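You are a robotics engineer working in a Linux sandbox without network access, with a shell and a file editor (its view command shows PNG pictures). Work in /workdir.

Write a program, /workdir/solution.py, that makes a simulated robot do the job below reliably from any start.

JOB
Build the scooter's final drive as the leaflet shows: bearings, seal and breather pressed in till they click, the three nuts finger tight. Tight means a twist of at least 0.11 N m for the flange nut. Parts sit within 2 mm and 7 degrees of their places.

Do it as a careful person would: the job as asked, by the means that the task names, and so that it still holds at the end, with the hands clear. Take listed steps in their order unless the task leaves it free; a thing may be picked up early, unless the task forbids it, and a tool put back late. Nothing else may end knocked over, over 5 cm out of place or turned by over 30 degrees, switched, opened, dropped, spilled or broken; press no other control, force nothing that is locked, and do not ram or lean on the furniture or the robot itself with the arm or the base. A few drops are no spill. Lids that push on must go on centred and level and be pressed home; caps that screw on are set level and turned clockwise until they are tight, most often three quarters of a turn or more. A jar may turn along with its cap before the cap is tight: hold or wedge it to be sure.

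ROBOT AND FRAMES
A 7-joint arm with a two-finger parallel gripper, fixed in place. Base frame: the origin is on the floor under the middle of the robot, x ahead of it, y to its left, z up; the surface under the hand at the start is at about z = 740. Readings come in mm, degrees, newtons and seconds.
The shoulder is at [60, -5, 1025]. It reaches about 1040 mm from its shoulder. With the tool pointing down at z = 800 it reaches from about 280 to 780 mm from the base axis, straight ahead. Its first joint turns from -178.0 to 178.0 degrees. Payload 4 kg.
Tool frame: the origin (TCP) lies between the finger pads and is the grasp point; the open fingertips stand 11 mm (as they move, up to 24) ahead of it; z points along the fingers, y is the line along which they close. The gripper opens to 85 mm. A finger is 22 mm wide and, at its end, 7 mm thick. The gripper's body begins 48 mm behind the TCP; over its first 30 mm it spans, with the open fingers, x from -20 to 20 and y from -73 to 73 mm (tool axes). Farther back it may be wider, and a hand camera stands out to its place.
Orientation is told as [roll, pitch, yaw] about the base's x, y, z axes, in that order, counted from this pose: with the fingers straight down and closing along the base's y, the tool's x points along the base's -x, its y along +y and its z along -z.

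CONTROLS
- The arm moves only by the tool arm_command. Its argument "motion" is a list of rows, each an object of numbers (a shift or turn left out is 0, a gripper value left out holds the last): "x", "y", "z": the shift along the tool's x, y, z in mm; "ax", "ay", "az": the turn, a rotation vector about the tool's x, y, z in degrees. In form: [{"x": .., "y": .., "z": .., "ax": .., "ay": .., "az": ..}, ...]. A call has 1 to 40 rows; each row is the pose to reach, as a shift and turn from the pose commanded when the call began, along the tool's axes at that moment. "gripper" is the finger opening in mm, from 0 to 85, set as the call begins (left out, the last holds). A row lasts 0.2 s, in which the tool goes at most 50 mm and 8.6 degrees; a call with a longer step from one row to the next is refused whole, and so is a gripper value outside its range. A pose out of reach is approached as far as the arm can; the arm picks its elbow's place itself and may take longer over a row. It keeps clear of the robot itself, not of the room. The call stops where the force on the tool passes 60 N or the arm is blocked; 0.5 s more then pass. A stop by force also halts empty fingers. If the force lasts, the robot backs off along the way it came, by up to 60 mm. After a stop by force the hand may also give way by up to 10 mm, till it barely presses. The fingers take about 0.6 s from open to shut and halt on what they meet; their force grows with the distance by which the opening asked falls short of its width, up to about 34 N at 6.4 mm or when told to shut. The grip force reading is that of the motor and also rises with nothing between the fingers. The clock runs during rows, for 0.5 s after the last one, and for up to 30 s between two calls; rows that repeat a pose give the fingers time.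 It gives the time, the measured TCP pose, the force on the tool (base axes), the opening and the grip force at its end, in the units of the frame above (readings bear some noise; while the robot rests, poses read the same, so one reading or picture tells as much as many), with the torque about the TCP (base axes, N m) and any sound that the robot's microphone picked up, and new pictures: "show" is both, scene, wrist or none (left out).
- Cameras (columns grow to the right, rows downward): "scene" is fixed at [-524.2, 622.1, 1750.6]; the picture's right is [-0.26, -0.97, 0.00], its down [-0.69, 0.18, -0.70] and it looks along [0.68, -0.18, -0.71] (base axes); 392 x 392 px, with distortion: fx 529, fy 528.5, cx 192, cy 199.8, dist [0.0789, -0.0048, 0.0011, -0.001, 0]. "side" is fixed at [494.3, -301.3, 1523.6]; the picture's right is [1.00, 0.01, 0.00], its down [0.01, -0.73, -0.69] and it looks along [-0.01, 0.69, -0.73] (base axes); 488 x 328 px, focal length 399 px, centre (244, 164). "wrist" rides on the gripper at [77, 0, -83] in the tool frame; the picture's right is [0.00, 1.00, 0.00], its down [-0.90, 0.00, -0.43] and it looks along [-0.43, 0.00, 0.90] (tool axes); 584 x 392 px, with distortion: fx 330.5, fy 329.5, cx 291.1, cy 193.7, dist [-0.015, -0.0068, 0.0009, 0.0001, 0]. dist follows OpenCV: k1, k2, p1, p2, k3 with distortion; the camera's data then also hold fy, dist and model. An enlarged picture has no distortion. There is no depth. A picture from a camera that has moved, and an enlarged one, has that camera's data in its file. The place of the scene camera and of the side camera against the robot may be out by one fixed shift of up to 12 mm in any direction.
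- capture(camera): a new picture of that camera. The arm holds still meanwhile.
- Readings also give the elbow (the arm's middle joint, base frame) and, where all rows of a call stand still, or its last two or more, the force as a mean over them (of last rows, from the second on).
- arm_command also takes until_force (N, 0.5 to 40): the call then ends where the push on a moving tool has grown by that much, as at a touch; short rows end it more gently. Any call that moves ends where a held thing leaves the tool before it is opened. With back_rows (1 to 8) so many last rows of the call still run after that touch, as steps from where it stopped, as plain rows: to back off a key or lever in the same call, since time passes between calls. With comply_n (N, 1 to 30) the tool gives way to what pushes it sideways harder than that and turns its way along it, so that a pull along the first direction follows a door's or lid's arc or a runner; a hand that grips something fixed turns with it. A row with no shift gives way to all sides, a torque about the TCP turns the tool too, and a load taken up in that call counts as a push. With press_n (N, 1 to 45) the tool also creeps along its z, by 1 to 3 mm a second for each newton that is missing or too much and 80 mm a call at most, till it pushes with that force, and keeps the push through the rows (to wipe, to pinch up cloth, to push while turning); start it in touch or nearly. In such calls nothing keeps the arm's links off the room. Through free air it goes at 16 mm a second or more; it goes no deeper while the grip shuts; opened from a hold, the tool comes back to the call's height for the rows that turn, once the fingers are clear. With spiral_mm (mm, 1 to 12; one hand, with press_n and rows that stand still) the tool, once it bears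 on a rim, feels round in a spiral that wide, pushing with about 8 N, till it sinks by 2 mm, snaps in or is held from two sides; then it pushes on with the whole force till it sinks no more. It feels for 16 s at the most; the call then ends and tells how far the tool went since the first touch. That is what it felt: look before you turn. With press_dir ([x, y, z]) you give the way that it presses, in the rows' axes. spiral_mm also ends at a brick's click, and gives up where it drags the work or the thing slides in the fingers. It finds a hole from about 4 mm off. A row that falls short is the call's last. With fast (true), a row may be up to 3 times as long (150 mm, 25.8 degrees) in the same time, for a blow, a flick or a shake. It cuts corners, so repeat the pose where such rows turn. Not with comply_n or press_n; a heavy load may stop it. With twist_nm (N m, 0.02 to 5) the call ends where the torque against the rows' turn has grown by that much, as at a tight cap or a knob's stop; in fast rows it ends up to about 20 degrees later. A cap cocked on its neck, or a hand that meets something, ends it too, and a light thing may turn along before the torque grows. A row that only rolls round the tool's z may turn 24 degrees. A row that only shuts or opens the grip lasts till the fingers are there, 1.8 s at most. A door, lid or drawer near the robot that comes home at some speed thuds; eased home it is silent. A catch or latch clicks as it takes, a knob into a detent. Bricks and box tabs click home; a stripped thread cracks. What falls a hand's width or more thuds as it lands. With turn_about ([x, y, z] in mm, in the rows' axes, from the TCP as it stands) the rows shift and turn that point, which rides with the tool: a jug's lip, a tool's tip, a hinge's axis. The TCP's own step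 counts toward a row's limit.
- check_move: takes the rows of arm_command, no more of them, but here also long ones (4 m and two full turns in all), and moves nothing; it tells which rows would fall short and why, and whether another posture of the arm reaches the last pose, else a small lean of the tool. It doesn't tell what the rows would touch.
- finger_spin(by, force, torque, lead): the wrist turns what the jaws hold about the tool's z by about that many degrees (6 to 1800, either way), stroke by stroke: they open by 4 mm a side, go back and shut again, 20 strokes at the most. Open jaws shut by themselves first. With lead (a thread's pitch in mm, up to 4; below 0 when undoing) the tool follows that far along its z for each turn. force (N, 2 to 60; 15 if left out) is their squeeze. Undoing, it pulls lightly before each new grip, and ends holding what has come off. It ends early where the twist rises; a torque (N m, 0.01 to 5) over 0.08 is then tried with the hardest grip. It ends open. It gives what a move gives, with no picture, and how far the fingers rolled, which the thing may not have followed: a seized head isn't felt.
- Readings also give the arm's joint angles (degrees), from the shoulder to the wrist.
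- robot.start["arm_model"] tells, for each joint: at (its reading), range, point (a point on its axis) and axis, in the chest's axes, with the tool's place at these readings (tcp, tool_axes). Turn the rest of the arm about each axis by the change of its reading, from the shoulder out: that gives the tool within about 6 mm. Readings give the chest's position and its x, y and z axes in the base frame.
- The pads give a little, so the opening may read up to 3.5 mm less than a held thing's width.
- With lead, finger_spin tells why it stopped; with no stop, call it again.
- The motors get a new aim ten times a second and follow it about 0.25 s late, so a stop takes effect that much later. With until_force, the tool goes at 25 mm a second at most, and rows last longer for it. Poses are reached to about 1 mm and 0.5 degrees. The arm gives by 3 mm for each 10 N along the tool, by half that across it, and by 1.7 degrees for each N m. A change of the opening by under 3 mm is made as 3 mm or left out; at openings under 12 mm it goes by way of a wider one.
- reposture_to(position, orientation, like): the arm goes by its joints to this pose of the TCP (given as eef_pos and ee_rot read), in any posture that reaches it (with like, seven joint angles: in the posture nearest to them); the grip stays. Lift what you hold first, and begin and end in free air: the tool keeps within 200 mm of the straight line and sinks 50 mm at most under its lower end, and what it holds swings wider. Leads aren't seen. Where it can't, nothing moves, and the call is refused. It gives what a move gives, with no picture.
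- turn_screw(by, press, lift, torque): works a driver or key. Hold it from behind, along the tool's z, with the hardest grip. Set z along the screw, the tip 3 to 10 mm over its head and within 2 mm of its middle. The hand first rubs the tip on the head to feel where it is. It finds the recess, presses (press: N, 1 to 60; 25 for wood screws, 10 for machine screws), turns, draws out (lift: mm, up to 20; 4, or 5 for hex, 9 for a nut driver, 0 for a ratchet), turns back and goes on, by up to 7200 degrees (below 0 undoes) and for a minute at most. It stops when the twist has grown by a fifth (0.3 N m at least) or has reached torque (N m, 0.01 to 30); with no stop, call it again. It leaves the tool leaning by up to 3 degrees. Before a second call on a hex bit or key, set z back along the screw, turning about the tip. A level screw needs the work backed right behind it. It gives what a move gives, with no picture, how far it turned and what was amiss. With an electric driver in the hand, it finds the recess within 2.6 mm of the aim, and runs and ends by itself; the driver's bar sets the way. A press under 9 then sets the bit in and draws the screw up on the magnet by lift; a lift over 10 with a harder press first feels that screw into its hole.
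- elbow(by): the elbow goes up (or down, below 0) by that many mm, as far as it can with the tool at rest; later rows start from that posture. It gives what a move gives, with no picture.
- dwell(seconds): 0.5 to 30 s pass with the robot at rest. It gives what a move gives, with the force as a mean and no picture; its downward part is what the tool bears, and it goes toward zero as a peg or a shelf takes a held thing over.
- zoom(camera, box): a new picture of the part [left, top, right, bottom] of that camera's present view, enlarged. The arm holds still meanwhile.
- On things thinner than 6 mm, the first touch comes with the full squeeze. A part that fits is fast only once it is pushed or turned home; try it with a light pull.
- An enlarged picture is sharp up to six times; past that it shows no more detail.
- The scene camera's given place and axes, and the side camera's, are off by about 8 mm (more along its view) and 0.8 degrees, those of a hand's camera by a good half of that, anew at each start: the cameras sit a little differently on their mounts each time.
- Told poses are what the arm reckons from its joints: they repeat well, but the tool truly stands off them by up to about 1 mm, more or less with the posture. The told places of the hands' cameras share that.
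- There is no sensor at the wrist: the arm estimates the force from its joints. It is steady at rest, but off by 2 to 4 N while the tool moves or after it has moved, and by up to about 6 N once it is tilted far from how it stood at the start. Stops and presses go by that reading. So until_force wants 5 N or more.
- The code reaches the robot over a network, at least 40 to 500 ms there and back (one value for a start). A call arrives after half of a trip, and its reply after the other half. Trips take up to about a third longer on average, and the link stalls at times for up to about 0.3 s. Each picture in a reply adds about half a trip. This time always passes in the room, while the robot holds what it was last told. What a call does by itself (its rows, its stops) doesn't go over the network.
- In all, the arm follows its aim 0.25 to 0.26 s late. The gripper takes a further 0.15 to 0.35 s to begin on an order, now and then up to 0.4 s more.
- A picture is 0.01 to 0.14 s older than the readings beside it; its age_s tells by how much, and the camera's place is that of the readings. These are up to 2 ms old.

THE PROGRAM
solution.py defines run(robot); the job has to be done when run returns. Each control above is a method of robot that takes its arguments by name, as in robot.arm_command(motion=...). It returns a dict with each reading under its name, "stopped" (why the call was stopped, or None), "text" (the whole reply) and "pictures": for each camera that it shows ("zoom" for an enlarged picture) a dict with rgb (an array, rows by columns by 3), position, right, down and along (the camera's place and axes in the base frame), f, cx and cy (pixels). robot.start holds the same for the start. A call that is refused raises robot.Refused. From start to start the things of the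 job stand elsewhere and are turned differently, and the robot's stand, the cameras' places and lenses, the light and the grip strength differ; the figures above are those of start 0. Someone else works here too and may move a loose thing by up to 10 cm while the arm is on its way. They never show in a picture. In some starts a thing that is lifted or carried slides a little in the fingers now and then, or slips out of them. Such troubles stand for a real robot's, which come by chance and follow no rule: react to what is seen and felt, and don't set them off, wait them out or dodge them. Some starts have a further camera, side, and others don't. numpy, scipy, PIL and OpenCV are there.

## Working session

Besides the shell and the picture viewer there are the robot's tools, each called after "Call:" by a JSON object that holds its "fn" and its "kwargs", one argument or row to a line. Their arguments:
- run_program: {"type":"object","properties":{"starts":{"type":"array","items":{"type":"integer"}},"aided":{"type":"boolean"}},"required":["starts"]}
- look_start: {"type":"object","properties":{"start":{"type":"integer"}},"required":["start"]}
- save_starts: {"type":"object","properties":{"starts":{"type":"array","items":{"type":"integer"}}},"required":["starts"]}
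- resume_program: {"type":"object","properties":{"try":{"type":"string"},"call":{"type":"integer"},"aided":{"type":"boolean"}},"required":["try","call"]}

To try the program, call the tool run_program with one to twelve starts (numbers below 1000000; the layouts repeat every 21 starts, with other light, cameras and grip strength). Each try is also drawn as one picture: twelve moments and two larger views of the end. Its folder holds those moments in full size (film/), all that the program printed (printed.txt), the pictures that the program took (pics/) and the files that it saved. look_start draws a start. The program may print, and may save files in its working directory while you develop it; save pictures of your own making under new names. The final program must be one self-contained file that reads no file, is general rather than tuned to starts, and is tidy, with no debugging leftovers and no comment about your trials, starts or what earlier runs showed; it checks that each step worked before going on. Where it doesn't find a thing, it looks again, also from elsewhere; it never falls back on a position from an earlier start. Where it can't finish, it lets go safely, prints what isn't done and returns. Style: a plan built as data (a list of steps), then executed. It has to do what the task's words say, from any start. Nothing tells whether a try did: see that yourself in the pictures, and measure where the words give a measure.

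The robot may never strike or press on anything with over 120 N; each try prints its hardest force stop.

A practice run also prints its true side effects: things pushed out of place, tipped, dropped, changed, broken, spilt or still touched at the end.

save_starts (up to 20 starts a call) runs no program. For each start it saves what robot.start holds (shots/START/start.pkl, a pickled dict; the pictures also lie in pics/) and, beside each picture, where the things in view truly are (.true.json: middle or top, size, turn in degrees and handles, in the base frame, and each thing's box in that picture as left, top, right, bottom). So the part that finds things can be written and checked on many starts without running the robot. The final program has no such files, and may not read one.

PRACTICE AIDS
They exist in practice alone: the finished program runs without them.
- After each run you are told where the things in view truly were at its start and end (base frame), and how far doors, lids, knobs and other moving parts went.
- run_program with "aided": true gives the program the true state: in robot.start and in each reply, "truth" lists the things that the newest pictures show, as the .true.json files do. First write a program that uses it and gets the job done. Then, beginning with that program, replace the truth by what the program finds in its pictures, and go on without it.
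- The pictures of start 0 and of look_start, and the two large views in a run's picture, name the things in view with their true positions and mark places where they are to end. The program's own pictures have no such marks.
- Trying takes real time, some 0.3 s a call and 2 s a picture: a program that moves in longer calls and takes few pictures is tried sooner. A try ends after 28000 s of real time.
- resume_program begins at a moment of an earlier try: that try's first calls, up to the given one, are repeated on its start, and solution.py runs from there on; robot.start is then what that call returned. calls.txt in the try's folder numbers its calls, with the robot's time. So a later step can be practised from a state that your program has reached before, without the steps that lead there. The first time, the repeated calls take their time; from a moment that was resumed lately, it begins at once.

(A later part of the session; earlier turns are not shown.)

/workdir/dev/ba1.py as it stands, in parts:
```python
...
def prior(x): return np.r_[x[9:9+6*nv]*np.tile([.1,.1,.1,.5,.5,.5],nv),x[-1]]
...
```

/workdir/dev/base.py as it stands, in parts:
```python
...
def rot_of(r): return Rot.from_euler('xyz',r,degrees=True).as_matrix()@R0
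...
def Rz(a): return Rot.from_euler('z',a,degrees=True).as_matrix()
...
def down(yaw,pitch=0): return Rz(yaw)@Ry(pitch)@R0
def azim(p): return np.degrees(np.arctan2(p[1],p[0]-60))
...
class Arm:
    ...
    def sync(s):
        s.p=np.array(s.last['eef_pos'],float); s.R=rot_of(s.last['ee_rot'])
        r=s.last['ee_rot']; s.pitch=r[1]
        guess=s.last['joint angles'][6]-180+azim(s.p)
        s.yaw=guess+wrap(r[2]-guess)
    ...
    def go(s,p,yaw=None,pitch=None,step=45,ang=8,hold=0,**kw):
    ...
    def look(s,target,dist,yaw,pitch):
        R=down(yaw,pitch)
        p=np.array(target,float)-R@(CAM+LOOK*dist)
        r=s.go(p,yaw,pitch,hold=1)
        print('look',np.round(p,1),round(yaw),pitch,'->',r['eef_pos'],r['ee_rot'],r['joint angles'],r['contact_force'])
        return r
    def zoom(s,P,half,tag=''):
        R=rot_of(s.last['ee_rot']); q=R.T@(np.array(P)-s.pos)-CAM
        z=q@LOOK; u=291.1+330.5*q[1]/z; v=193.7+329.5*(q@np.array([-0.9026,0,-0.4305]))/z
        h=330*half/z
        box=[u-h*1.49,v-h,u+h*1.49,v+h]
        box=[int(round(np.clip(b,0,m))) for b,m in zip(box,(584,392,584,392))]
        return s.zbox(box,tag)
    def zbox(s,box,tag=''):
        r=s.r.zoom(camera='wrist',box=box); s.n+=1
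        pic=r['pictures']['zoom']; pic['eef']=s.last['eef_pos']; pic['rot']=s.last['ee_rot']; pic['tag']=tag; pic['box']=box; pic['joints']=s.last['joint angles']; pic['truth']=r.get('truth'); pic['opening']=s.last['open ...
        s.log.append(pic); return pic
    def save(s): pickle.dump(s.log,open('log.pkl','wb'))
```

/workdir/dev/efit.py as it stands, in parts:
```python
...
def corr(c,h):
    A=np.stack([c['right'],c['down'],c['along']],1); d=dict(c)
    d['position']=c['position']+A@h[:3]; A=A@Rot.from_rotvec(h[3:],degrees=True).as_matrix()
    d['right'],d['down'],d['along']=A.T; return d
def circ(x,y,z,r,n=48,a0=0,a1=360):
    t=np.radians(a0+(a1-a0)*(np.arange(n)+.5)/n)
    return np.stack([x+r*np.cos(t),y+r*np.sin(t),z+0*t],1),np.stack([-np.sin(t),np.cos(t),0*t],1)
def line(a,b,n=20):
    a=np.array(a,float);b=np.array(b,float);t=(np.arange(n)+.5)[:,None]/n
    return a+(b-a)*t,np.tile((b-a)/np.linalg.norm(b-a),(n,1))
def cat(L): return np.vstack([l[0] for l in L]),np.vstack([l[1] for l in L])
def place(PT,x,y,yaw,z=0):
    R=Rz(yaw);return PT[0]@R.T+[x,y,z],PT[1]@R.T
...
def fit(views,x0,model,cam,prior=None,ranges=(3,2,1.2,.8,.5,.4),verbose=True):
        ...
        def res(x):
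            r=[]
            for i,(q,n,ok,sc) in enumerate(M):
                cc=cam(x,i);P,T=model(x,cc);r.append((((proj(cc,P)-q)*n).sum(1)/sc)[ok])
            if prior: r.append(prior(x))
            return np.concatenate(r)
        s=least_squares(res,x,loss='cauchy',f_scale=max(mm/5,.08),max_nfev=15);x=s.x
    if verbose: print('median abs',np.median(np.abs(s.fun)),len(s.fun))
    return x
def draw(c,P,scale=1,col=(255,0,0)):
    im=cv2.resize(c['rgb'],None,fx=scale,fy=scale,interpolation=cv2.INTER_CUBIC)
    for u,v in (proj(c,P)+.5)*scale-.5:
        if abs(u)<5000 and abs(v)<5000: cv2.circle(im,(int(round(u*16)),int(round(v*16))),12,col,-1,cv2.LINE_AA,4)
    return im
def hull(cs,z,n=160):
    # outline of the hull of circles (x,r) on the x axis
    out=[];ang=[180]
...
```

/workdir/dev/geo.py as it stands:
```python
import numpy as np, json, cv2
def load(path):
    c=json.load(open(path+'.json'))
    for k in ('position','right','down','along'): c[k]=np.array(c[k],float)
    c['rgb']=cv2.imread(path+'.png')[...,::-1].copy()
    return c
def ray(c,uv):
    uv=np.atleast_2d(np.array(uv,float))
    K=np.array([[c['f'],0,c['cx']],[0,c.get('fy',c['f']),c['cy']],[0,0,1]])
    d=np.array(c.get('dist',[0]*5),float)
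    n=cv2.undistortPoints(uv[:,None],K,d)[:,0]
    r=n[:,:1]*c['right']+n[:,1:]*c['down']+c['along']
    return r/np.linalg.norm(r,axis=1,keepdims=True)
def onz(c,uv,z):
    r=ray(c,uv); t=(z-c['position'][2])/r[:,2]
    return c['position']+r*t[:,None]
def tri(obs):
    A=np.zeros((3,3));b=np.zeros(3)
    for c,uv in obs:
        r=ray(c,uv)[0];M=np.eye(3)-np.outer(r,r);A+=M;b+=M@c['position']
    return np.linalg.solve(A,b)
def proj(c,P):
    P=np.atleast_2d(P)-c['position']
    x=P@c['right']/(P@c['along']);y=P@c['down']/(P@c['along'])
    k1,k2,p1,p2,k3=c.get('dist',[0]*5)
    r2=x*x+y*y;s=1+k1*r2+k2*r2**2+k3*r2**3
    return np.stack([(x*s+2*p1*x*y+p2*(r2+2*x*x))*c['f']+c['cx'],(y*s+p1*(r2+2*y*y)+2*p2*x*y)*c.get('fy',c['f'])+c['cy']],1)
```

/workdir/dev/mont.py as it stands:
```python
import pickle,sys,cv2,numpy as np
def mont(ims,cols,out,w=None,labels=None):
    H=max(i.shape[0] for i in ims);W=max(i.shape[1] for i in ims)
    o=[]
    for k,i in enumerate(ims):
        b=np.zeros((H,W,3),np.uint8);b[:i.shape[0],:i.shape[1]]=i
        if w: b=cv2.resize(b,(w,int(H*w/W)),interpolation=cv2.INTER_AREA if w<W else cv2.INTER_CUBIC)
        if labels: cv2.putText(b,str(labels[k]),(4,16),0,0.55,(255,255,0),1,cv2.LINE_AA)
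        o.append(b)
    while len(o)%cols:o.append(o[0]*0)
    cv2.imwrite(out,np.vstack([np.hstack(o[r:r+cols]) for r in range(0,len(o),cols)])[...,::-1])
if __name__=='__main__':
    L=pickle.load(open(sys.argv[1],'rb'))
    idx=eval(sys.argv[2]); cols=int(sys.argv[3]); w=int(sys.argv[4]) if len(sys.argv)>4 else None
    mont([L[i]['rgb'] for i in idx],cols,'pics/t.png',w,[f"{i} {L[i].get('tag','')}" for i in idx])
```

View /workdir/pics/t.png

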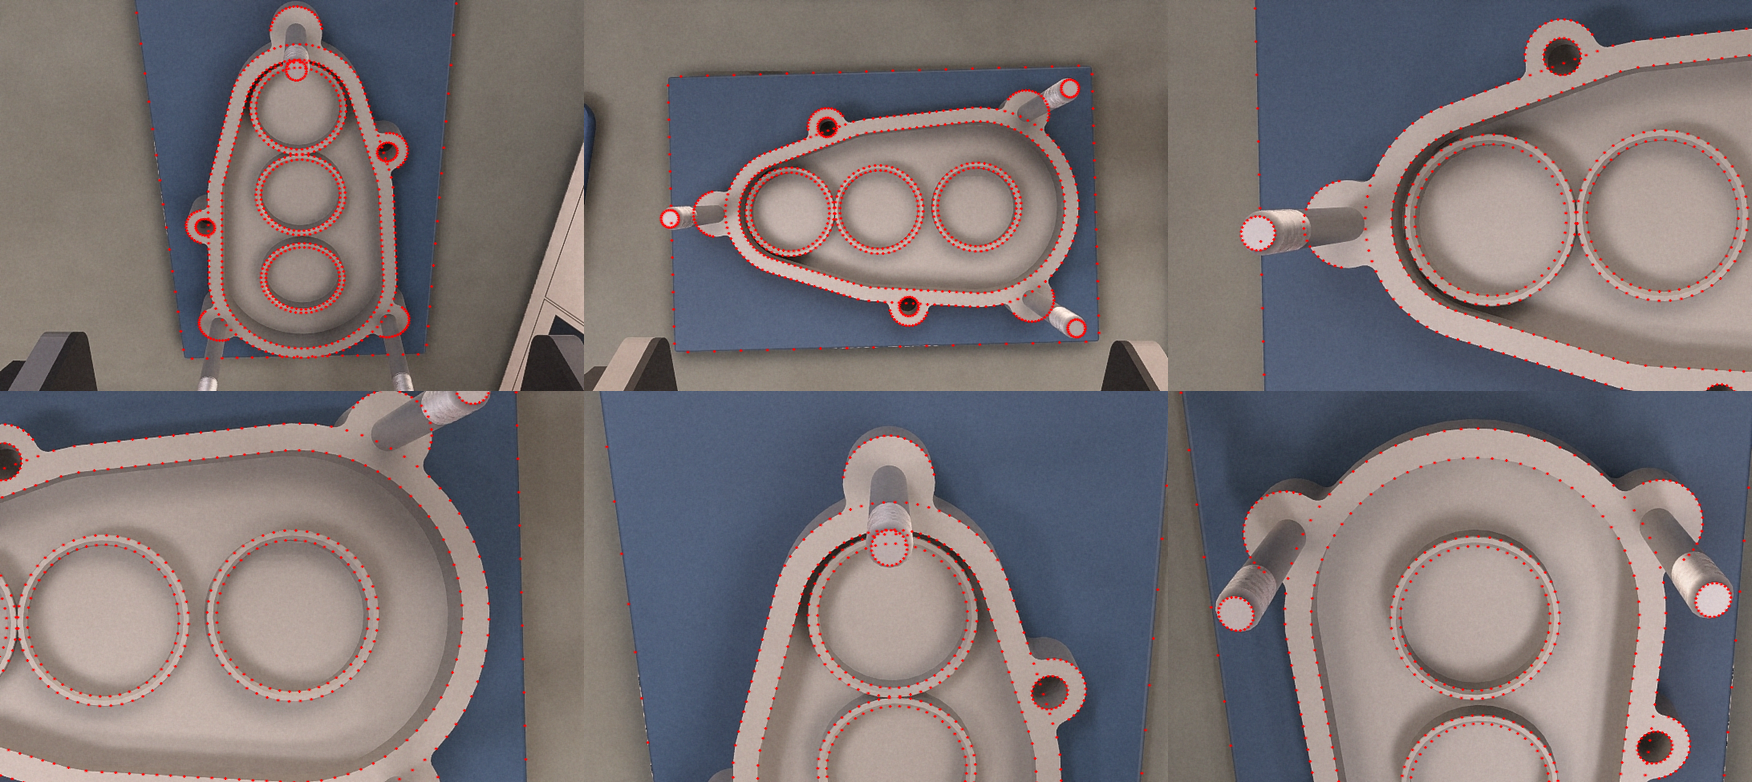

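```bash
cd /workdir; sed -i "s/pic\['opening'\]=s.last\['opening'\]/pic['opening']=s.last['opening']; pic['cmd']=(s.p.copy(),s.yaw,s.pitch)/" dev/base.py; cat > dev/exp2.py <<'EOF'
def run(robot):
    a=Arm(robot)
    try: main(robot,a)
    finally: a.save()
def main(robot,a):
    T={}
    for t in robot.start['truth']: T.setdefault(t['name'],[]).append(np.array(t['centre']))
    c=T['gear case on its stand'][0]
    az=azim(c)
    a.go([420,380,1050],az-60)
    for k in range(7):
        a.go([c[0],c[1],880],az-45-45*k,hold=1); a.zoom(c+[0,0,-10],80,'roll')
    for k in range(5):
        a.go([c[0],c[1],880],az-315+60*(k+1),hold=1); a.zoom(c+[0,0,-10],80,'rollback')
    a.go([c[0],c[1],850],az-180,hold=1); a.zoom(c+[0,0,-10],60,'low')
    a.zoom(c+[0,0,-10],60,'again')
    a.last=robot.dwell(seconds=1); a.zoom(c+[0,0,-10],60,'dwell')
    for d in ([.3,0,0],[.3,0,0],[.3,0,0],[-.3,0,0],[-.3,0,0],[-.3,0,0],[0,.5,0],[0,-.5,0],[0,0,-10],[0,0,10]):
        a.go(a.p+d); a.zoom(c+[0,0,-10],60,'step'); print(a.p,a.last['eef_pos'],a.last['ee_rot'],a.last['contact_force'])
    # fingers
    a.go([c[0],c[1],900])
    free=c+Rz(-42)@np.array([0,-130,0])
    a.go([free[0],free[1],900])
    for g in (85,60,35,15,8,0):
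        a.go(a.p,gripper=g); print(g,a.last['opening'],a.last['gripper_force'],a.last['time_s'])
        a.zbox([50,200,534,392] if g>40 else [170,200,412,362],'fing%d'%g)
    for g in (0,20,40,60,85):
        a.go([free[0],free[1],785],gripper=g,hold=2)
        f0=a.last['contact_force']
        a.go([free[0],free[1],745],step=5,until_force=6); print('touch',g,f0,a.last['eef_pos'],a.last['contact_force'],a.last['opening'])
        a.sync()
        a.last=robot.dwell(seconds=.5); print(' rest',a.last['eef_pos'],a.last['contact_force'])
        a.go(a.p+[0,0,5]); print(' up5',a.p,a.last['eef_pos'],a.last['contact_force'])
    a.go([free[0],free[1],950])
    # low views
    mid=np.array([660,200,760.]); az=azim(mid)
    a.go([450,150,1000],az-25)
    for dy,tgt,names in ((-25,np.array([620,250,770.]),('dark countershaft','long output shaft','golden input shaft','large final gear','ball bearing')),(-25,np.array([660,110,755.]),('smaller counter gear','countershaft washer','case dowel'))):
        a.look(tgt,300,az+dy,-38)
        for n in names:
            h={'dark countershaft':35,'long output shaft':50,'golden input shaft':35,'large final gear':35,'smaller counter gear':30,'bronze collar':20,'countershaft washer':22,'case dowel':20,'ball bearing':25}[n]
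            try: a.zoom(T[n][0],h,n)
            except robot.Refused as e: print(n,e)
    a.go([400,300,1000],pitch=0)
    a.look(c,300,azim(c)-20,-35); a.zoom(c,70,'caselow')
    u=Rz(-42)@np.array([1,0,0])
    for k in (-55,55): a.zoom(c+u*k,45,'caselow')
    a.go([300,400,1000],pitch=0)
    cov=T['gear case cover'][0]
    a.look(cov,300,azim(cov)-20,-35); a.zoom(cov,65,'coverlow')
EOF
cat dev/base.py dev/exp2.py > solution.py
```

```text
(no output)
```

Call:
{"fn": "run_program", "kwargs": {
  "starts": [0],
  "aided": true
}}

```text
start 0: the program ran to its end; ended at 109 s after 104 calls; force stops 0; side effects: none; picture: runs/006_start0/film.png
truly, at the start (base frame, mm): gear case on its stand middle [498.0, 455.0, 783.0], turned -42.0 degrees; dark countershaft middle [605.0, 301.0, 770.0], turned -45.0 degrees; long output shaft middle [654.0, 251.0, 785.0], turned -45.0 degrees; golden input shaft middle [668.0, 210.0, 769.0], turned -150.0 degrees; large final gear middle [542.0, 219.0, 754.0], turned -45.0 degrees; smaller counter gear middle [587.0, 100.0, 752.0], turned 132.0 degrees; bronze collar middle [801.0, 238.0, 748.0], turned -134.0 degrees; countershaft washer middle [753.0, 152.0, 752.0], turned -45.0 degrees; case dowel middle [705.0, 104.0, 755.0], turned -45.0 degrees; case dowel middle [663.0, 62.0, 755.0], turned -45.0 degrees; green case gasket middle [177.0, 551.0, 752.0], turned -52.0 degrees; gear case cover middle [293.0, 641.0, 774.0], turned -52.0 degrees; ball bearing middle [653.0, 349.0, 749.0], turned -45.0 degrees; ball bearing middle [681.0, 301.0, 749.0], turned 168.0 degrees; ball bearing middle [752.0, 250.0, 749.0], turned -45.0 degrees; flange nut middle [239.0, 772.0, 750.0], turned -52.0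 degrees
truly, at the end (base frame, mm): gear case on its stand middle [498.0, 455.0, 783.0], turned -42.0 degrees; dark countershaft middle [605.0, 301.0, 770.0], turned -45.0 degrees; long output shaft middle [654.0, 251.0, 785.0], turned -45.0 degrees; golden input shaft middle [668.0, 210.0, 769.0], turned -150.0 degrees; large final gear middle [542.0, 219.0, 754.0], turned -45.0 degrees; smaller counter gear middle [587.0, 100.0, 752.0], turned 132.0 degrees; bronze collar middle [801.0, 238.0, 748.0], turned -134.0 degrees; countershaft washer middle [753.0, 152.0, 752.0], turned -45.0 degrees; green case gasket middle [177.0, 551.0, 752.0], turned -52.0 degrees; gear case cover middle [293.0, 641.0, 774.0], turned -52.0 degrees; ball bearing middle [653.0, 349.0, 749.0], turned -45.0 degrees; ball bearing middle [681.0, 301.0, 749.0], turned 168.0 degrees; ball bearing middle [752.0, 250.0, 749.0], turned -45.0 degrees; flange nut middle [239.0, 772.0, 750.0], turned -52.0 degrees; flange nut middle [196.0, 738.0, 750.0], turned -52.0 degrees; flange nut middle [153.0, 704.0, 750.0], turned -52.0 degrees
[411.3, 358.6, 762.6] [-1.5, -0.1, 1.2]
 up5 [411.3 358.5 767.6] [411.0, 358.3, 767.3] [-0.8, -0.6, 0.7]
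STOP stopped in row 8: the force on the tool changed by as much as was asked; the commanded pose now lies on the row's line, as far along as the tool got err 13.611891953781589 time_s: 79.2
eef_pos: [410.6, 358.0, 758.6]
ee_rot: [0.1, 0.0, -133.8]
contact_force: [-0.6, -1.5, 1.8]
torque: [0.19, -0.09, 0.32]
opening: 59.8
gripper_force: 0.5
joint angles: [45.2, 46.5, -0.4, 95.0, 0.6, 38.4, 0.2]
elbow: [279.1, 212.9, 1313.7]
joints allow a turn about the tool's z of: [220.0, -220.0]
chest position: [-0.1, -0.1, 1024.8]
chest axes: [[1.0, 0.0, 0.0], [0.0, 1.0, 0.0], [0.0, 0.0, 1.0]]
stopped in row 8: the force on the tool changed by as much as was asked; the commanded pose now lies on the row's line, as far along as the tool got
touch 60 [-0.5, -0.2, 0.7] [410.6, 358.0, 758.6] [-0.6, -1.5, 1.8] 59.8
 rest [410.8, 358.3, 758.7] [-0.6, -1.1, 1.2]
 up5 [410.6 358.  763.6] [410.8, 358.1, 763.4] [-0.8, 0.0, -0.3]
STOP stopped in row 8: the force on the tool changed by as much as was asked; the commanded pose now lies on the row's line, as far along as the tool got err 6.033707962565615 time_s: 84.8
eef_pos: [411.2, 359.0, 751.0]
ee_rot: [0.1, 0.1, -133.8]
contact_force: [0.2, -2.2, 2.2]
torque: [0.48, 0.18, 0.18]
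opening: 85.3
gripper_force: 0.5
joint angles: [45.2, 47.4, -0.6, 95.0, 0.8, 37.5, 0.0]
elbow: [282.0, 216.0, 1309.2]
joints allow a turn about the tool's z of: [220.0, -220.0]
chest position: [-0.1, -0.1, 1024.8]
chest axes: [[1.0, 0.0, 0.0], [0.0, 1.0, 0.0], [0.0, 0.0, 1.0]]
stopped in row 8: the force on the tool changed by as much as was asked; the commanded pose now lies on the row's line, as far along as the tool got
touch 85 [-0.9, -0.3, 0.8] [411.2, 359.0, 751.0] [0.2, -2.2, 2.2] 85.3
 rest [411.1, 359.0, 751.0] [0.3, -2.2, 1.9]
 up5 [411.2 359.  756. ] [410.7, 358.7, 754.9] [0.3, -1.1, 1.1]
look [464.3 267.9 885.9] -7 -38 -> [464.8, 268.0, 884.9] [-0.3, -37.8, -6.8] [69.9, 28.9, 22.5, 120.7, 62.7, 23.9, 64.6] [-0.9, -0.4, -1.0]
look [504.3 127.9 870.9] -7 -38 -> [504.3, 127.6, 870.5] [0.1, -38.0, -6.6] [45.1, 25.5, 19.5, 133.6, 125.4, 16.1, 20.9] [-1.5, -1.2, -1.0]
look [362.9 388.8 906.9] 26 -35 -> [363.6, 388.3, 906.6] [0.2, -34.7, 25.8] [114.3, 39.7, 74.0, 123.4, 110.4, -22.7, 31.1] [-0.8, -1.3, -0.2]
look [196.4 525.7 897.9] 50 -35 -> [197.2, 526.4, 898.3] [0.0, -35.0, 50.1] [128.1, 40.4, 62.9, 115.3, 118.4, -19.7, 22.7] [-2.1, -2.1, 1.3]
```

```bash
cd /workdir; grep -v -E "^(chest|elbow|joints allow|torque|joint angles|ee_rot|gripper_force)" runs/006_start0/printed.txt
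```

```text
[498.3 455.  850. ] [497.8, 455.0, 850.1] [-0.1, -0.3, -133.8] [-1.5, -1.3, 1.4]
[498.6 455.  850. ] [499.1, 454.7, 850.2] [-0.1, -0.3, -133.8] [-1.6, -0.6, 1.3]
[498.9 455.  850. ] [499.0, 454.7, 850.1] [-0.1, -0.3, -133.8] [-1.5, -0.6, 1.4]
[498.6 455.  850. ] [499.0, 454.7, 850.2] [-0.1, -0.3, -133.8] [-1.6, -0.6, 1.5]
[498.3 455.  850. ] [499.0, 454.7, 850.2] [-0.1, -0.3, -133.8] [-1.5, -0.6, 1.4]
[498. 455. 850.] [497.9, 455.1, 850.2] [-0.1, -0.3, -133.8] [-1.8, -0.7, 1.8]
[498.  455.5 850. ] [498.2, 456.0, 850.2] [-0.1, -0.3, -133.8] [-1.0, -1.1, 1.5]
[498. 455. 850.] [497.9, 454.8, 850.1] [-0.1, -0.3, -133.8] [-0.9, -0.3, 1.1]
[498. 455. 840.] [498.5, 455.5, 840.1] [-0.1, -0.2, -133.8] [-0.3, -1.0, 1.0]
[498. 455. 850.] [497.8, 454.7, 850.1] [-0.1, -0.3, -133.8] [-0.9, -1.2, 0.6]
85 85.3 0.1 52.8
60 59.8 0.0 54.3
35 35.4 0.1 55.7
15 15.3 0.1 57.1
8 8.5 0.1 58.5
0 0.0 27.3 60.0
STOP stopped in row 6: the force on the tool changed by as much as was asked; the commanded pose now lies on the row's line, as far along as the tool got err 18.90239850669675 time_s: 63.6
eef_pos: [411.3, 358.3, 763.9]
contact_force: [-0.5, -1.7, 2.1]
opening: 0.0
stopped in row 6: the force on the tool changed by as much as was asked; the commanded pose now lies on the row's line, as far along as the tool got
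touch 0 [-0.6, -0.4, 0.0] [411.3, 358.3, 763.9] [-0.5, -1.7, 2.1] 0.0
 rest [411.3, 358.3, 763.9] [-0.5, -1.5, 1.6]
 up5 [411.3 358.3 768.9] [410.7, 358.0, 768.9] [-0.7, -1.8, -0.3]
STOP stopped in row 6: the force on the tool changed by as much as was asked; the commanded pose now lies on the row's line, as far along as the tool got err 19.00288992860862 time_s: 68.8
eef_pos: [410.7, 358.5, 764.0]
contact_force: [-1.1, -2.2, 1.9]
opening: 20.1
stopped in row 6: the force on the tool changed by as much as was asked; the commanded pose now lies on the row's line, as far along as the tool got
touch 20 [0.2, -1.0, 0.0] [410.7, 358.5, 764.0] [-1.1, -2.2, 1.9] 20.1
 rest [410.8, 358.6, 764.0] [-1.0, -2.0, 1.3]
 up5 [410.7 358.5 769. ] [410.4, 358.3, 769.4] [-0.2, -2.6, 1.1]
STOP stopped in row 6: the force on the tool changed by as much as was asked; the commanded pose now lies on the row's line, as far along as the tool got err 17.602675939492766 time_s: 73.8
eef_pos: [411.3, 358.5, 762.6]
contact_force: [-1.3, -0.3, 1.8]
opening: 40.1
stopped in row 6: the force on the tool changed by as much as was asked; the commanded pose now lies on the row's line, as far along as the tool got
touch 40 [-0.5, -0.7, -0.2] [411.3, 358.5, 762.6] [-1.3, -0.3, 1.8] 40.1
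 rest [411.3, 358.6, 762.6] [-1.5, -0.1, 1.2]
 up5 [411.3 358.5 767.6] [411.0, 358.3, 767.3] [-0.8, -0.6, 0.7]
STOP stopped in row 8: the force on the tool changed by as much as was asked; the commanded pose now lies on the row's line, as far along as the tool got err 13.611891953781589 time_s: 79.2
eef_pos: [410.6, 358.0, 758.6]
contact_force: [-0.6, -1.5, 1.8]
opening: 59.8
stopped in row 8: the force on the tool changed by as much as was asked; the commanded pose now lies on the row's line, as far along as the tool got
touch 60 [-0.5, -0.2, 0.7] [410.6, 358.0, 758.6] [-0.6, -1.5, 1.8] 59.8
 rest [410.8, 358.3, 758.7] [-0.6, -1.1, 1.2]
 up5 [410.6 358.  763.6] [410.8, 358.1, 763.4] [-0.8, 0.0, -0.3]
STOP stopped in row 8: the force on the tool changed by as much as was asked; the commanded pose now lies on the row's line, as far along as the tool got err 6.033707962565615 time_s: 84.8
eef_pos: [411.2, 359.0, 751.0]
contact_force: [0.2, -2.2, 2.2]
opening: 85.3
stopped in row 8: the force on the tool changed by as much as was asked; the commanded pose now lies on the row's line, as far along as the tool got
touch 85 [-0.9, -0.3, 0.8] [411.2, 359.0, 751.0] [0.2, -2.2, 2.2] 85.3
 rest [411.1, 359.0, 751.0] [0.3, -2.2, 1.9]
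 up5 [411.2 359.  756. ] [410.7, 358.7, 754.9] [0.3, -1.1, 1.1]
look [464.3 267.9 885.9] -7 -38 -> [464.8, 268.0, 884.9] [-0.3, -37.8, -6.8] [69.9, 28.9, 22.5, 120.7, 62.7, 23.9, 64.6] [-0.9, -0.4, -1.0]
look [504.3 127.9 870.9] -7 -38 -> [504.3, 127.6, 870.5] [0.1, -38.0, -6.6] [45.1, 25.5, 19.5, 133.6, 125.4, 16.1, 20.9] [-1.5, -1.2, -1.0]
look [362.9 388.8 906.9] 26 -35 -> [363.6, 388.3, 906.6] [0.2, -34.7, 25.8] [114.3, 39.7, 74.0, 123.4, 110.4, -22.7, 31.1] [-0.8, -1.3, -0.2]
look [196.4 525.7 897.9] 50 -35 -> [197.2, 526.4, 898.3] [0.0, -35.0, 50.1] [128.1, 40.4, 62.9, 115.3, 118.4, -19.7, 22.7] [-2.1, -2.1, 1.3]
```

```bash
cd /workdir; python3 - <<'EOF'
import re
s=open('dev/efit.py').read()
s=s.replace("""            if prior: r.append(prior(x))
            return np.concatenate(r)
        s=least_squares(res,x,loss='cauchy',f_scale=max(mm/5,.08),max_nfev=15);x=s.x
    if verbose: print('median abs',np.median(np.abs(s.fun)),len(s.fun))
""","""            return np.concatenate(r)
        full=lambda x: np.r_[res(x),prior(x)] if prior else res(x)
        r=full(x);nr=len(res(x))
        J=np.stack([(full(x+1e-3*e)-r)/1e-3 for e in np.eye(len(x))],1)
        dx=np.zeros(len(x))
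        for it in range(8):
            e=r+J@dx;w=1/(1+(e/max(mm/5,.08))**2);w[nr:]=1
            dx=np.linalg.solve(J.T@(J*w[:,None])+1e-4*np.eye(len(x)),-J.T@(w*r))
        x=x+dx
    if verbose: print('median abs',np.median(np.abs(e[:nr])),nr)
""")
s+='''
def casemodel(g=None):
    G=dict(x1=-42,x2=-2,x3=42,zs=763.3,ri=17.7,ro=20,zr=768,ax=-24,ay=37,bx=10,by=-43,rd=4.25,rl=8.5,t1=-74,t2=64,ty=41,rt=3,rs=10,zp=751.5,R1=28,R2=40.5,R3=44,w=6,zt=826)
    G.update(g or {});g=G
    o=[]
    for x in(g['x1'],g['x2'],g['x3']): o+=[circ(x,0,g['zs'],g['ri']),circ(x,0,g['zs'],g['ro'])]
    o+=[circ(g['ax'],g['ay'],g['zr'],g['rd'],24),circ(g['bx'],g['by'],g['zr'],g['rd'],24),circ(g['ax'],g['ay'],g['zr'],g['rl'],16,30,190),circ(g['bx'],g['by'],g['zr'],g['rl'],16,185,345)]
    for x,y,a in((g['t1'],0,180),(g['t2'],g['ty'],60),(g['t2'],-g['ty'],-60)): o+=[circ(x,y,g['zt'],g['rt'],24),circ(x,y,g['zr'],g['rs'],20,a-85,a+85)]
    for w in(0,g['w']): o.append(hull([(g['x1'],g['R1']-w),(g['x2'],g['R2']-w),(g['x3'],g['R3']-w)],g['zr']))
    C=[(-100,65),(100,65),(100,-65),(-100,-65)]
    for i in range(4): o.append(line((*C[i],g['zp']),(*C[i-1],g['zp']),16))
    return cat(o)
'''
open('dev/efit.py','w').write(s)
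EOF
cat > dev/ba2.py <<'EOF'
from efit import *
from mont import mont
L=pickle.load(open('runs/006_start0/log.pkl','rb'))
print([(i,c['tag']) for i,c in enumerate(L)])
L1=pickle.load(open('runs/005_start0/log.pkl','rb'))
V=L[:12]
CM=casemodel()
x0=np.r_[-2.65,-5.13,2.85,.35,-.07,.09, 498.5,454.5,-42.6,0]
x=fit(V,x0,lambda x,c:place(CM,*x[6:10]),lambda x,i:corr(V[i],x[:6]),lambda x:x[9:]*10)
print(x)
M=place(CM,*x[6:10])
for i,c in enumerate(L[:25]+L1[:16:4]):
    y=fit([c],x[:6],lambda y,c:M,lambda y,i:corr(c,y),ranges=(2,1,.5,.4),verbose=False)
    ct=corr(c,y); cc=corr(c,x[:6])
    # displacement of the case centre as seen, relative to the common calibration
    def apparent(cc):
        A=np.stack([ct['right'],ct['down'],ct['along']],1);B=np.stack([cc['right'],cc['down'],cc['along']],1)
        P=np.array([498,455,768.]);return B@A.T@(P-ct['position'])+cc['position']-P, Rot.from_matrix(B@A.T).as_rotvec(degrees=True)
    Rm=np.array([[0,1,0],[-.9026,0,-.4305],[-.4305,0,.9026]]).T
    def fromtool(p,R):
        A=R@Rm;d=dict(c);d['position']=p+R@np.array([77,0,-84.1]);d['right'],d['down'],d['along']=A.T;return corr(d,x[:6])
    out=[i,c['tag'],*apparent(cc),'| eef',*apparent(fromtool(np.array(c['eef']),rot_of(c['rot'])))]
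    if 'cmd' in c: out+=['| cmd',*apparent(fromtool(c['cmd'][0],down(*c['cmd'][1:])))]
    print(*out)
EOF
time python3 dev/ba2.py
```

```text
[(0, 'roll'), (1, 'roll'), (2, 'roll'), (3, 'roll'), (4, 'roll'), (5, 'roll'), (6, 'roll'), (7, 'rollback'), (8, 'rollback'), (9, 'rollback'), (10, 'rollback'), (11, 'rollback'), (12, 'low'), (13, 'again'), (14, 'dwell'), (15, 'step'), (16, 'step'), (17, 'step'), (18, 'step'), (19, 'step'), (20, 'step'), (21, 'step'), (22, 'step'), (23, 'step'), (24, 'step'), (25, 'fing85'), (26, 'fing60'), (27, 'fing35'), (28, 'fing15'), (29, 'fing8'), (30, 'fing0'), (31, 'dark countershaft'), (32, 'long output shaft'), (33, 'golden input shaft'), (34, 'large final gear'), (35, 'ball bearing'), (36, 'smaller counter gear'), (37, 'countershaft washer'), (38, 'case dowel'), (39, 'caselow'), (40, 'caselow'), (41, 'caselow'), (42, 'coverlow')]
median abs 0.135997558348187 8800
[ -3.74  -6.8    3.38  -0.     0.21  -0.75 498.29 454.68 -41.78   0.  ]
0 roll [0.11 0.06 0.18] [-0.03 -0.07 -0.05] | eef [-0.2   0.79 -0.23] [-0.06 -0.05  0.11] | cmd [-0.31  0.7  -0.03] [-0.05 -0.15  0.1 ]
1 roll [-0.02  0.04  0.11] [-0.03 -0.12 -0.03] | eef [-0.23  0.77 -0.63] [-0.13 -0.05  0.17] | cmd [ 0.31  1.06 -0.12] [ 0.01 -0.33  0.16]
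2 roll [-0.12  0.01  0.07] [-0.05 -0.1   0.02] | eef [0.21 0.8  0.04] [-0.07 -0.02  0.12] | cmd [ 0.21  0.3  -0.66] [ 0.03 -0.12  0.11]
3 roll [-0.11  0.13 -0.14] [-0.02 -0.03 -0.01] | eef [ 0.3   0.5  -0.23] [-0.02 -0.    0.12] | cmd [0.49 0.87 0.17] [0.12 0.   0.11]
4 roll [ 0.11 -0.09 -0.07] [ 0.02  0.   -0.01] | eef [ 0.15  0.41 -0.36] [0.02 0.04 0.07] | cmd [ 0.45  0.12 -0.46] [-0.08 -0.07  0.16]
5 roll [-0.05 -0.17 -0.1 ] [ 0.01 -0.05  0.  ] | eef [-0.12  0.52 -0.3 ] [0.07 0.02 0.12] | cmd [ 0.46  0.33 -0.39] [ 0.07 -0.12  0.21]
6 roll [ 0.07  0.13 -0.04] [ 0.05 -0.04 -0.  ] | eef [-0.25  0.49 -0.4 ] [ 0.02 -0.02  0.17] | cmd [ 0.06  0.1  -0.1 ] [-0.08  0.08  0.36]
7 rollback [-0.14 -0.16 -0.07] [ 0.03 -0.05  0.  ] | eef [ 0.14  0.34 -0.34] [ 0.07 -0.01  0.2 ] | cmd [ 0.41  0.22 -0.24] [ 0.11 -0.15  0.29]
8 rollback [ 0.16  0.06 -0.1 ] [ 0.01 -0.02 -0.03] | eef [ 0.35  0.46 -0.19] [0.01 0.01 0.12] | cmd [0.31 0.69 0.21] [0.23 0.03 0.21]
9 rollback [-0.05 -0.05 -0.05] [-0.04 -0.11  0.03] | eef [ 0.25  0.63 -0.22] [-0.09 -0.08  0.25] | cmd [0.05 0.93 0.08] [0.01 0.02 0.34]
10 rollback [-0.05 -0.08 -0.09] [-0.04 -0.08 -0.03] | eef [ 0.04  0.97 -0.29] [-0.01 -0.07  0.21] | cmd [-0.41  0.73 -0.29] [0.17 0.05 0.3 ]
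11 rollback [-0.11  0.06  0.04] [-0.02 -0.07 -0.02] | eef [-0.18  0.81 -0.03] [ 0.03 -0.04  0.18] | cmd [0.49 0.18 0.27] [-0.09 -0.23  0.27]
12 low [-0.05  0.17 -0.05] [ 0.03 -0.17  0.02] | eef [ 0.19  0.48 -0.17] [-0.   -0.13  0.1 ] | cmd [ 0.79  0.69 -0.07] [ 0.14 -0.41  0.1 ]
13 again [ 0.04  0.14 -0.06] [ 0.04 -0.15  0.01] | eef [ 0.14  0.47 -0.27] [ 0.01 -0.1   0.07] | cmd [ 0.74  0.68 -0.16] [ 0.15 -0.38  0.06]
14 dwell [ 0.01  0.14 -0.01] [ 0.03 -0.15  0.01] | eef [ 0.1   0.49 -0.13] [-0.   -0.1   0.16] | cmd [ 0.7   0.7  -0.13] [ 0.14 -0.38  0.05]
15 step [ 0.02  0.14 -0.06] [ 0.01 -0.14  0.01] | eef [ 0.11  0.48 -0.07] [-0.03 -0.09  0.16] | cmd [ 1.01  0.69 -0.16] [ 0.12 -0.37  0.05]
16 step [-0.01  0.21  0.14] [ 0.02 -0.14  0.01] | eef [0.43 0.44 0.11] [-0.02 -0.11  0.16] | cmd [ 0.33  0.96 -0.09] [ 0.13 -0.39  0.05]
17 step [-0.03  0.28  0.09] [ 0.04 -0.14  0.01] | eef [ 0.4   0.41 -0.03] [ 0.   -0.1   0.16] | cmd [ 0.7   0.92 -0.13] [ 0.15 -0.38  0.05]
18 step [-0.03  0.26  0.08] [ 0.03 -0.14  0.01] | eef [0.39 0.39 0.06] [-0.01 -0.1   0.16] | cmd [ 0.39  0.9  -0.14] [ 0.14 -0.38  0.05]
19 step [-0.03  0.27  0.09] [ 0.04 -0.15  0.01] | eef [0.39 0.4  0.06] [-0.   -0.1   0.16] | cmd [ 0.1   0.91 -0.14] [ 0.14 -0.38  0.05]
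20 step [-0.26 -0.02  0.31] [-0.02 -0.14 -0.  ] | eef [ 0.26  0.55 -0.03] [-0.04 -0.09  0.16] | cmd [ 0.76  0.66 -0.23] [ 0.1  -0.37  0.05]
21 step [ 0.1   0.15 -0.01] [ 0.07 -0.14  0.02] | eef [0.32 0.46 0.07] [ 0.01 -0.1   0.16] | cmd [ 0.52  0.17 -0.13] [ 0.16 -0.38  0.05]
22 step [-0.05  0.06  0.15] [ 0.02 -0.16  0.02] | eef [ 0.25  0.37 -0.05] [-0.03 -0.11  0.17] | cmd [ 0.75  0.78 -0.14] [ 0.12 -0.39  0.06]
23 step [-0.09  0.14  0.04] [ 0.04 -0.11  0.02] | eef [0.61 0.76 0.23] [ 0.06 -0.14  0.15] | cmd [0.38 0.35 0.13] [ 0.13 -0.35  0.04]
24 step [-0.05  0.08  0.11] [ 0.   -0.14 -0.01] | eef [0.21 0.29 0.07] [-0.04 -0.1   0.17] | cmd [ 0.81  0.8  -0.02] [ 0.11 -0.38  0.06]
25 case [0.34 0.11 0.01] [-0.02 -0.11 -0.02] | eef [-0.12  1.03 -0.08] [-0.05 -0.    0.17]
26 case [ 0.56 -0.03 -0.08] [-0.11 -0.07 -0.03] | eef [0.42 0.07 0.13] [-0.11 -0.05  0.11]
27 case [-0.14  0.04  0.03] [ 0.01 -0.01 -0.03] | eef [0.37 0.13 0.04] [-0.    0.09  0.1 ]
28 case [-0.12  0.25 -0.07] [ 0.02 -0.05 -0.02] | eef [-0.25  0.17 -0.05] [-0.01 -0.04  0.1 ]
real	0m1.512s
user	0m1.345s
sys	0m0.267s
```

```bash
cd /workdir; python3 dev/mont.py runs/006_start0/log.pkl "[25,26,27,28,30,3]" 3; cp pics/t.png pics/t1.png;  python3 dev/mont.py runs/006_start0/log.pkl "range(31,43)" 3; cp pics/t.png pics/t2.png
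```

```text
(no output)
```

View /workdir/pics/t1.png

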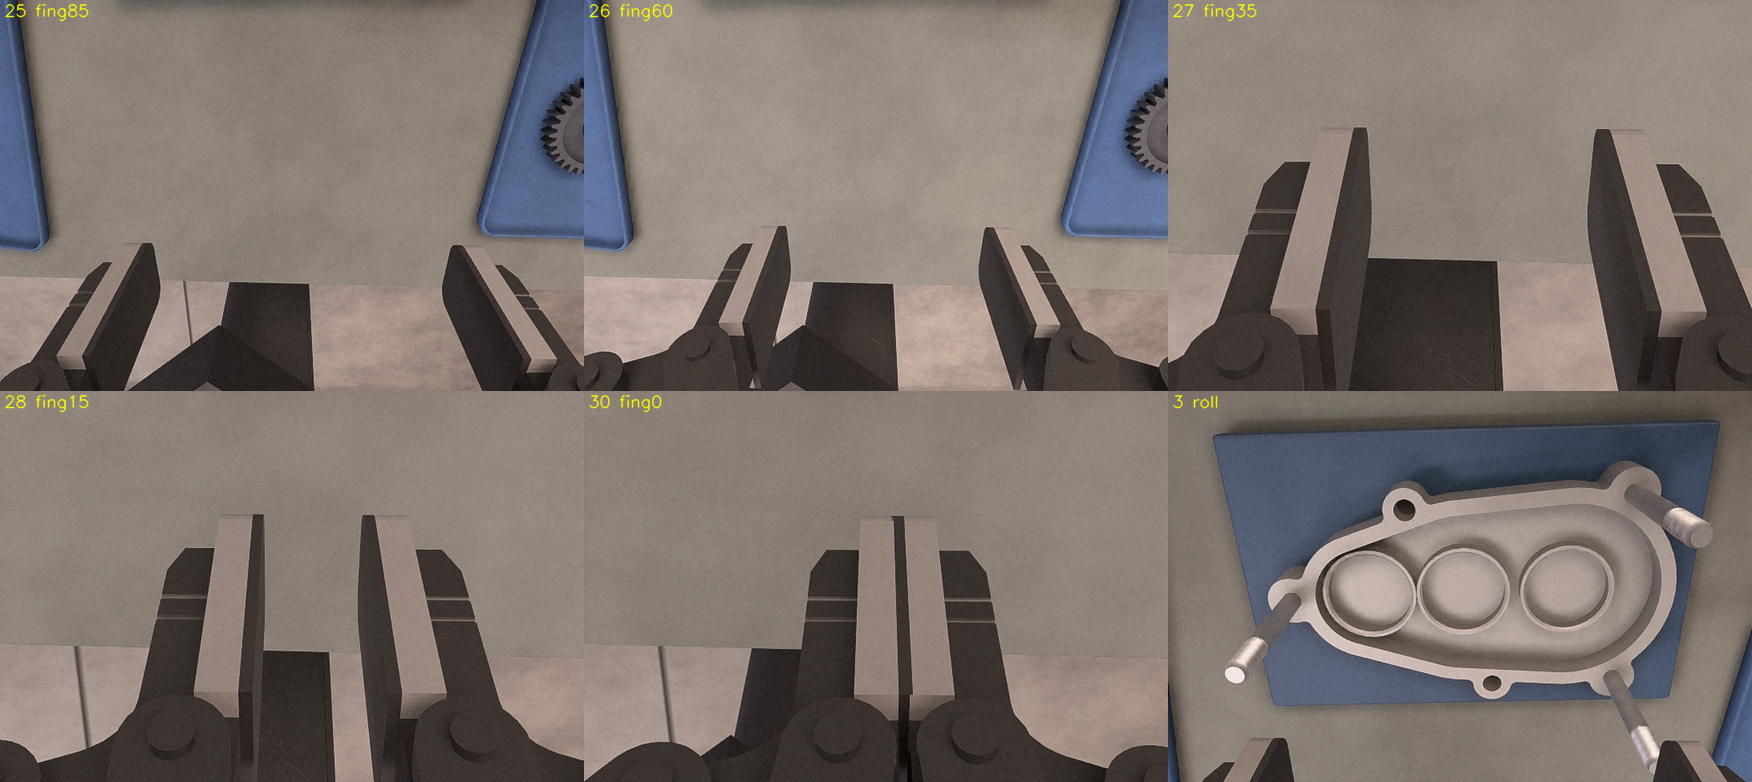

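View /workdir/pics/t2.png

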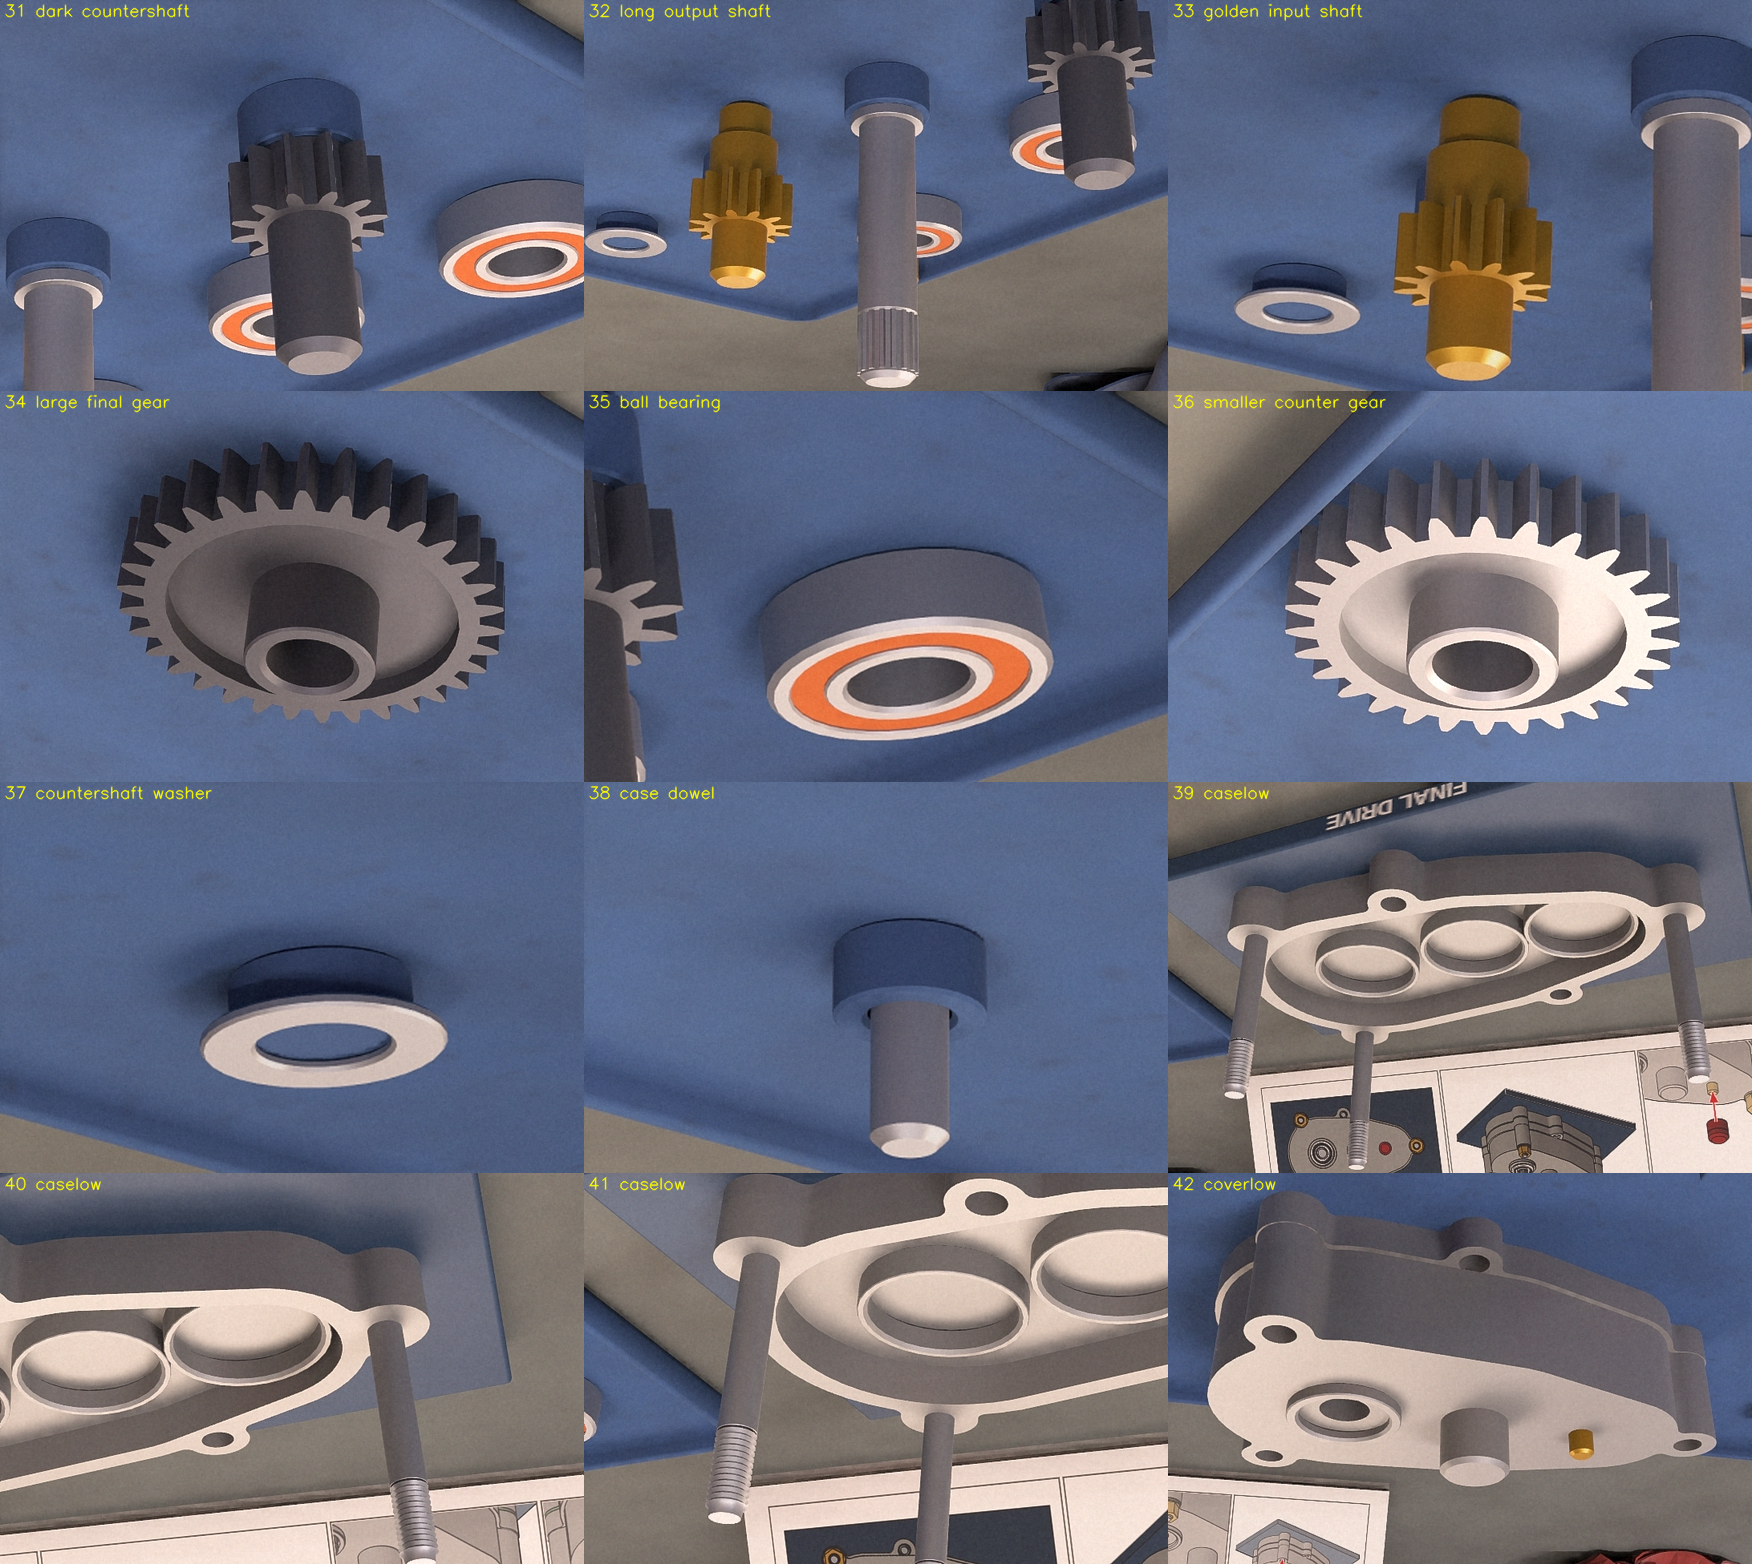

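```bash
cd /workdir; cat > dev/ba3.py <<'EOF'
from efit import *
from mont import mont
L=pickle.load(open('runs/006_start0/log.pkl','rb'))
L1=pickle.load(open('runs/005_start0/log.pkl','rb'))
V=L[:7]+L1[:16]+L[39:42]
CM=casemodel()
x0=np.r_[-2.65,-5.13,2.85,.35,-.07,.09, 498.5,454.5,-42.6,0]
x=fit(V,x0,lambda x,c:place(CM,*x[6:10]),lambda x,i:corr(V[i],x[:6]),lambda x:x[9:]*.01,ranges=(3,3,2,2,1.2,.8,.5,.4))
print(x)
np.save('dev/cal0.npy',x)
M=place(CM,*x[6:10])
for c in (L[0],L[3],L1[4],L[39],L[40],L[41]):
    y=fit([c],x[:6],lambda y,c:M,lambda y,i:corr(c,y),ranges=(2,1,.5,.4));print(y-x[:6])
# shape with free cameras
V=[L[0],L[3],L[5],L1[5],L1[7],L[39],L[40],L[41]]
K=['zs','ri','ro','zp','zt','rt','rd','R2']; k0=[763.3,17.7,20,751.5,826,3,4.25,40.5]
y=fit(V,np.r_[k0,np.tile(x[:6],len(V))],lambda y,c:place(casemodel(dict(zip(K,y))),*x[6:9]),lambda y,i:corr(V[i],y[8+6*i:14+6*i]),ranges=(2,1,.5,.4))
print(dict(zip(K,y.round(2))))
EOF
time python3 dev/ba3.py
```

```text
median abs 0.13618818260375207 14580
[ -3.34  -5.84   2.31   0.18   0.08  -0.2  498.37 454.76 -42.37   0.99]
median abs 0.09608219989270379 744
[ 0.28 -0.4   0.29 -0.11 -0.07 -0.05]
median abs 0.09967127477436748 769
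[ 0.72 -0.63  0.02 -0.19 -0.15 -0.05]
median abs 0.08869738315410358 790
[-0.14 -0.63 -0.01 -0.15 -0.    0.01]
median abs 0.08287699651626262 731
[ 1.58 -0.46  0.53 -0.08 -0.21 -0.06]
median abs 0.06580954621757762 385
[ 1.62 -0.67  0.46 -0.11 -0.24 -0.07]
median abs 0.05864242857564246 363
[ 1.82 -0.56  0.5  -0.08 -0.27 -0.08]
median abs 0.05564787690591799 4454
{'zs': np.float64(763.13), 'ri': np.float64(17.63), 'ro': np.float64(19.84), 'zp': np.float64(751.16), 'zt': np.float64(825.98), 'rt': np.float64(3.01), 'rd': np.float64(4.22), 'R2': np.float64(40.4)}
real	0m3.641s
user	0m4.068s
sys	0m0.203s
```

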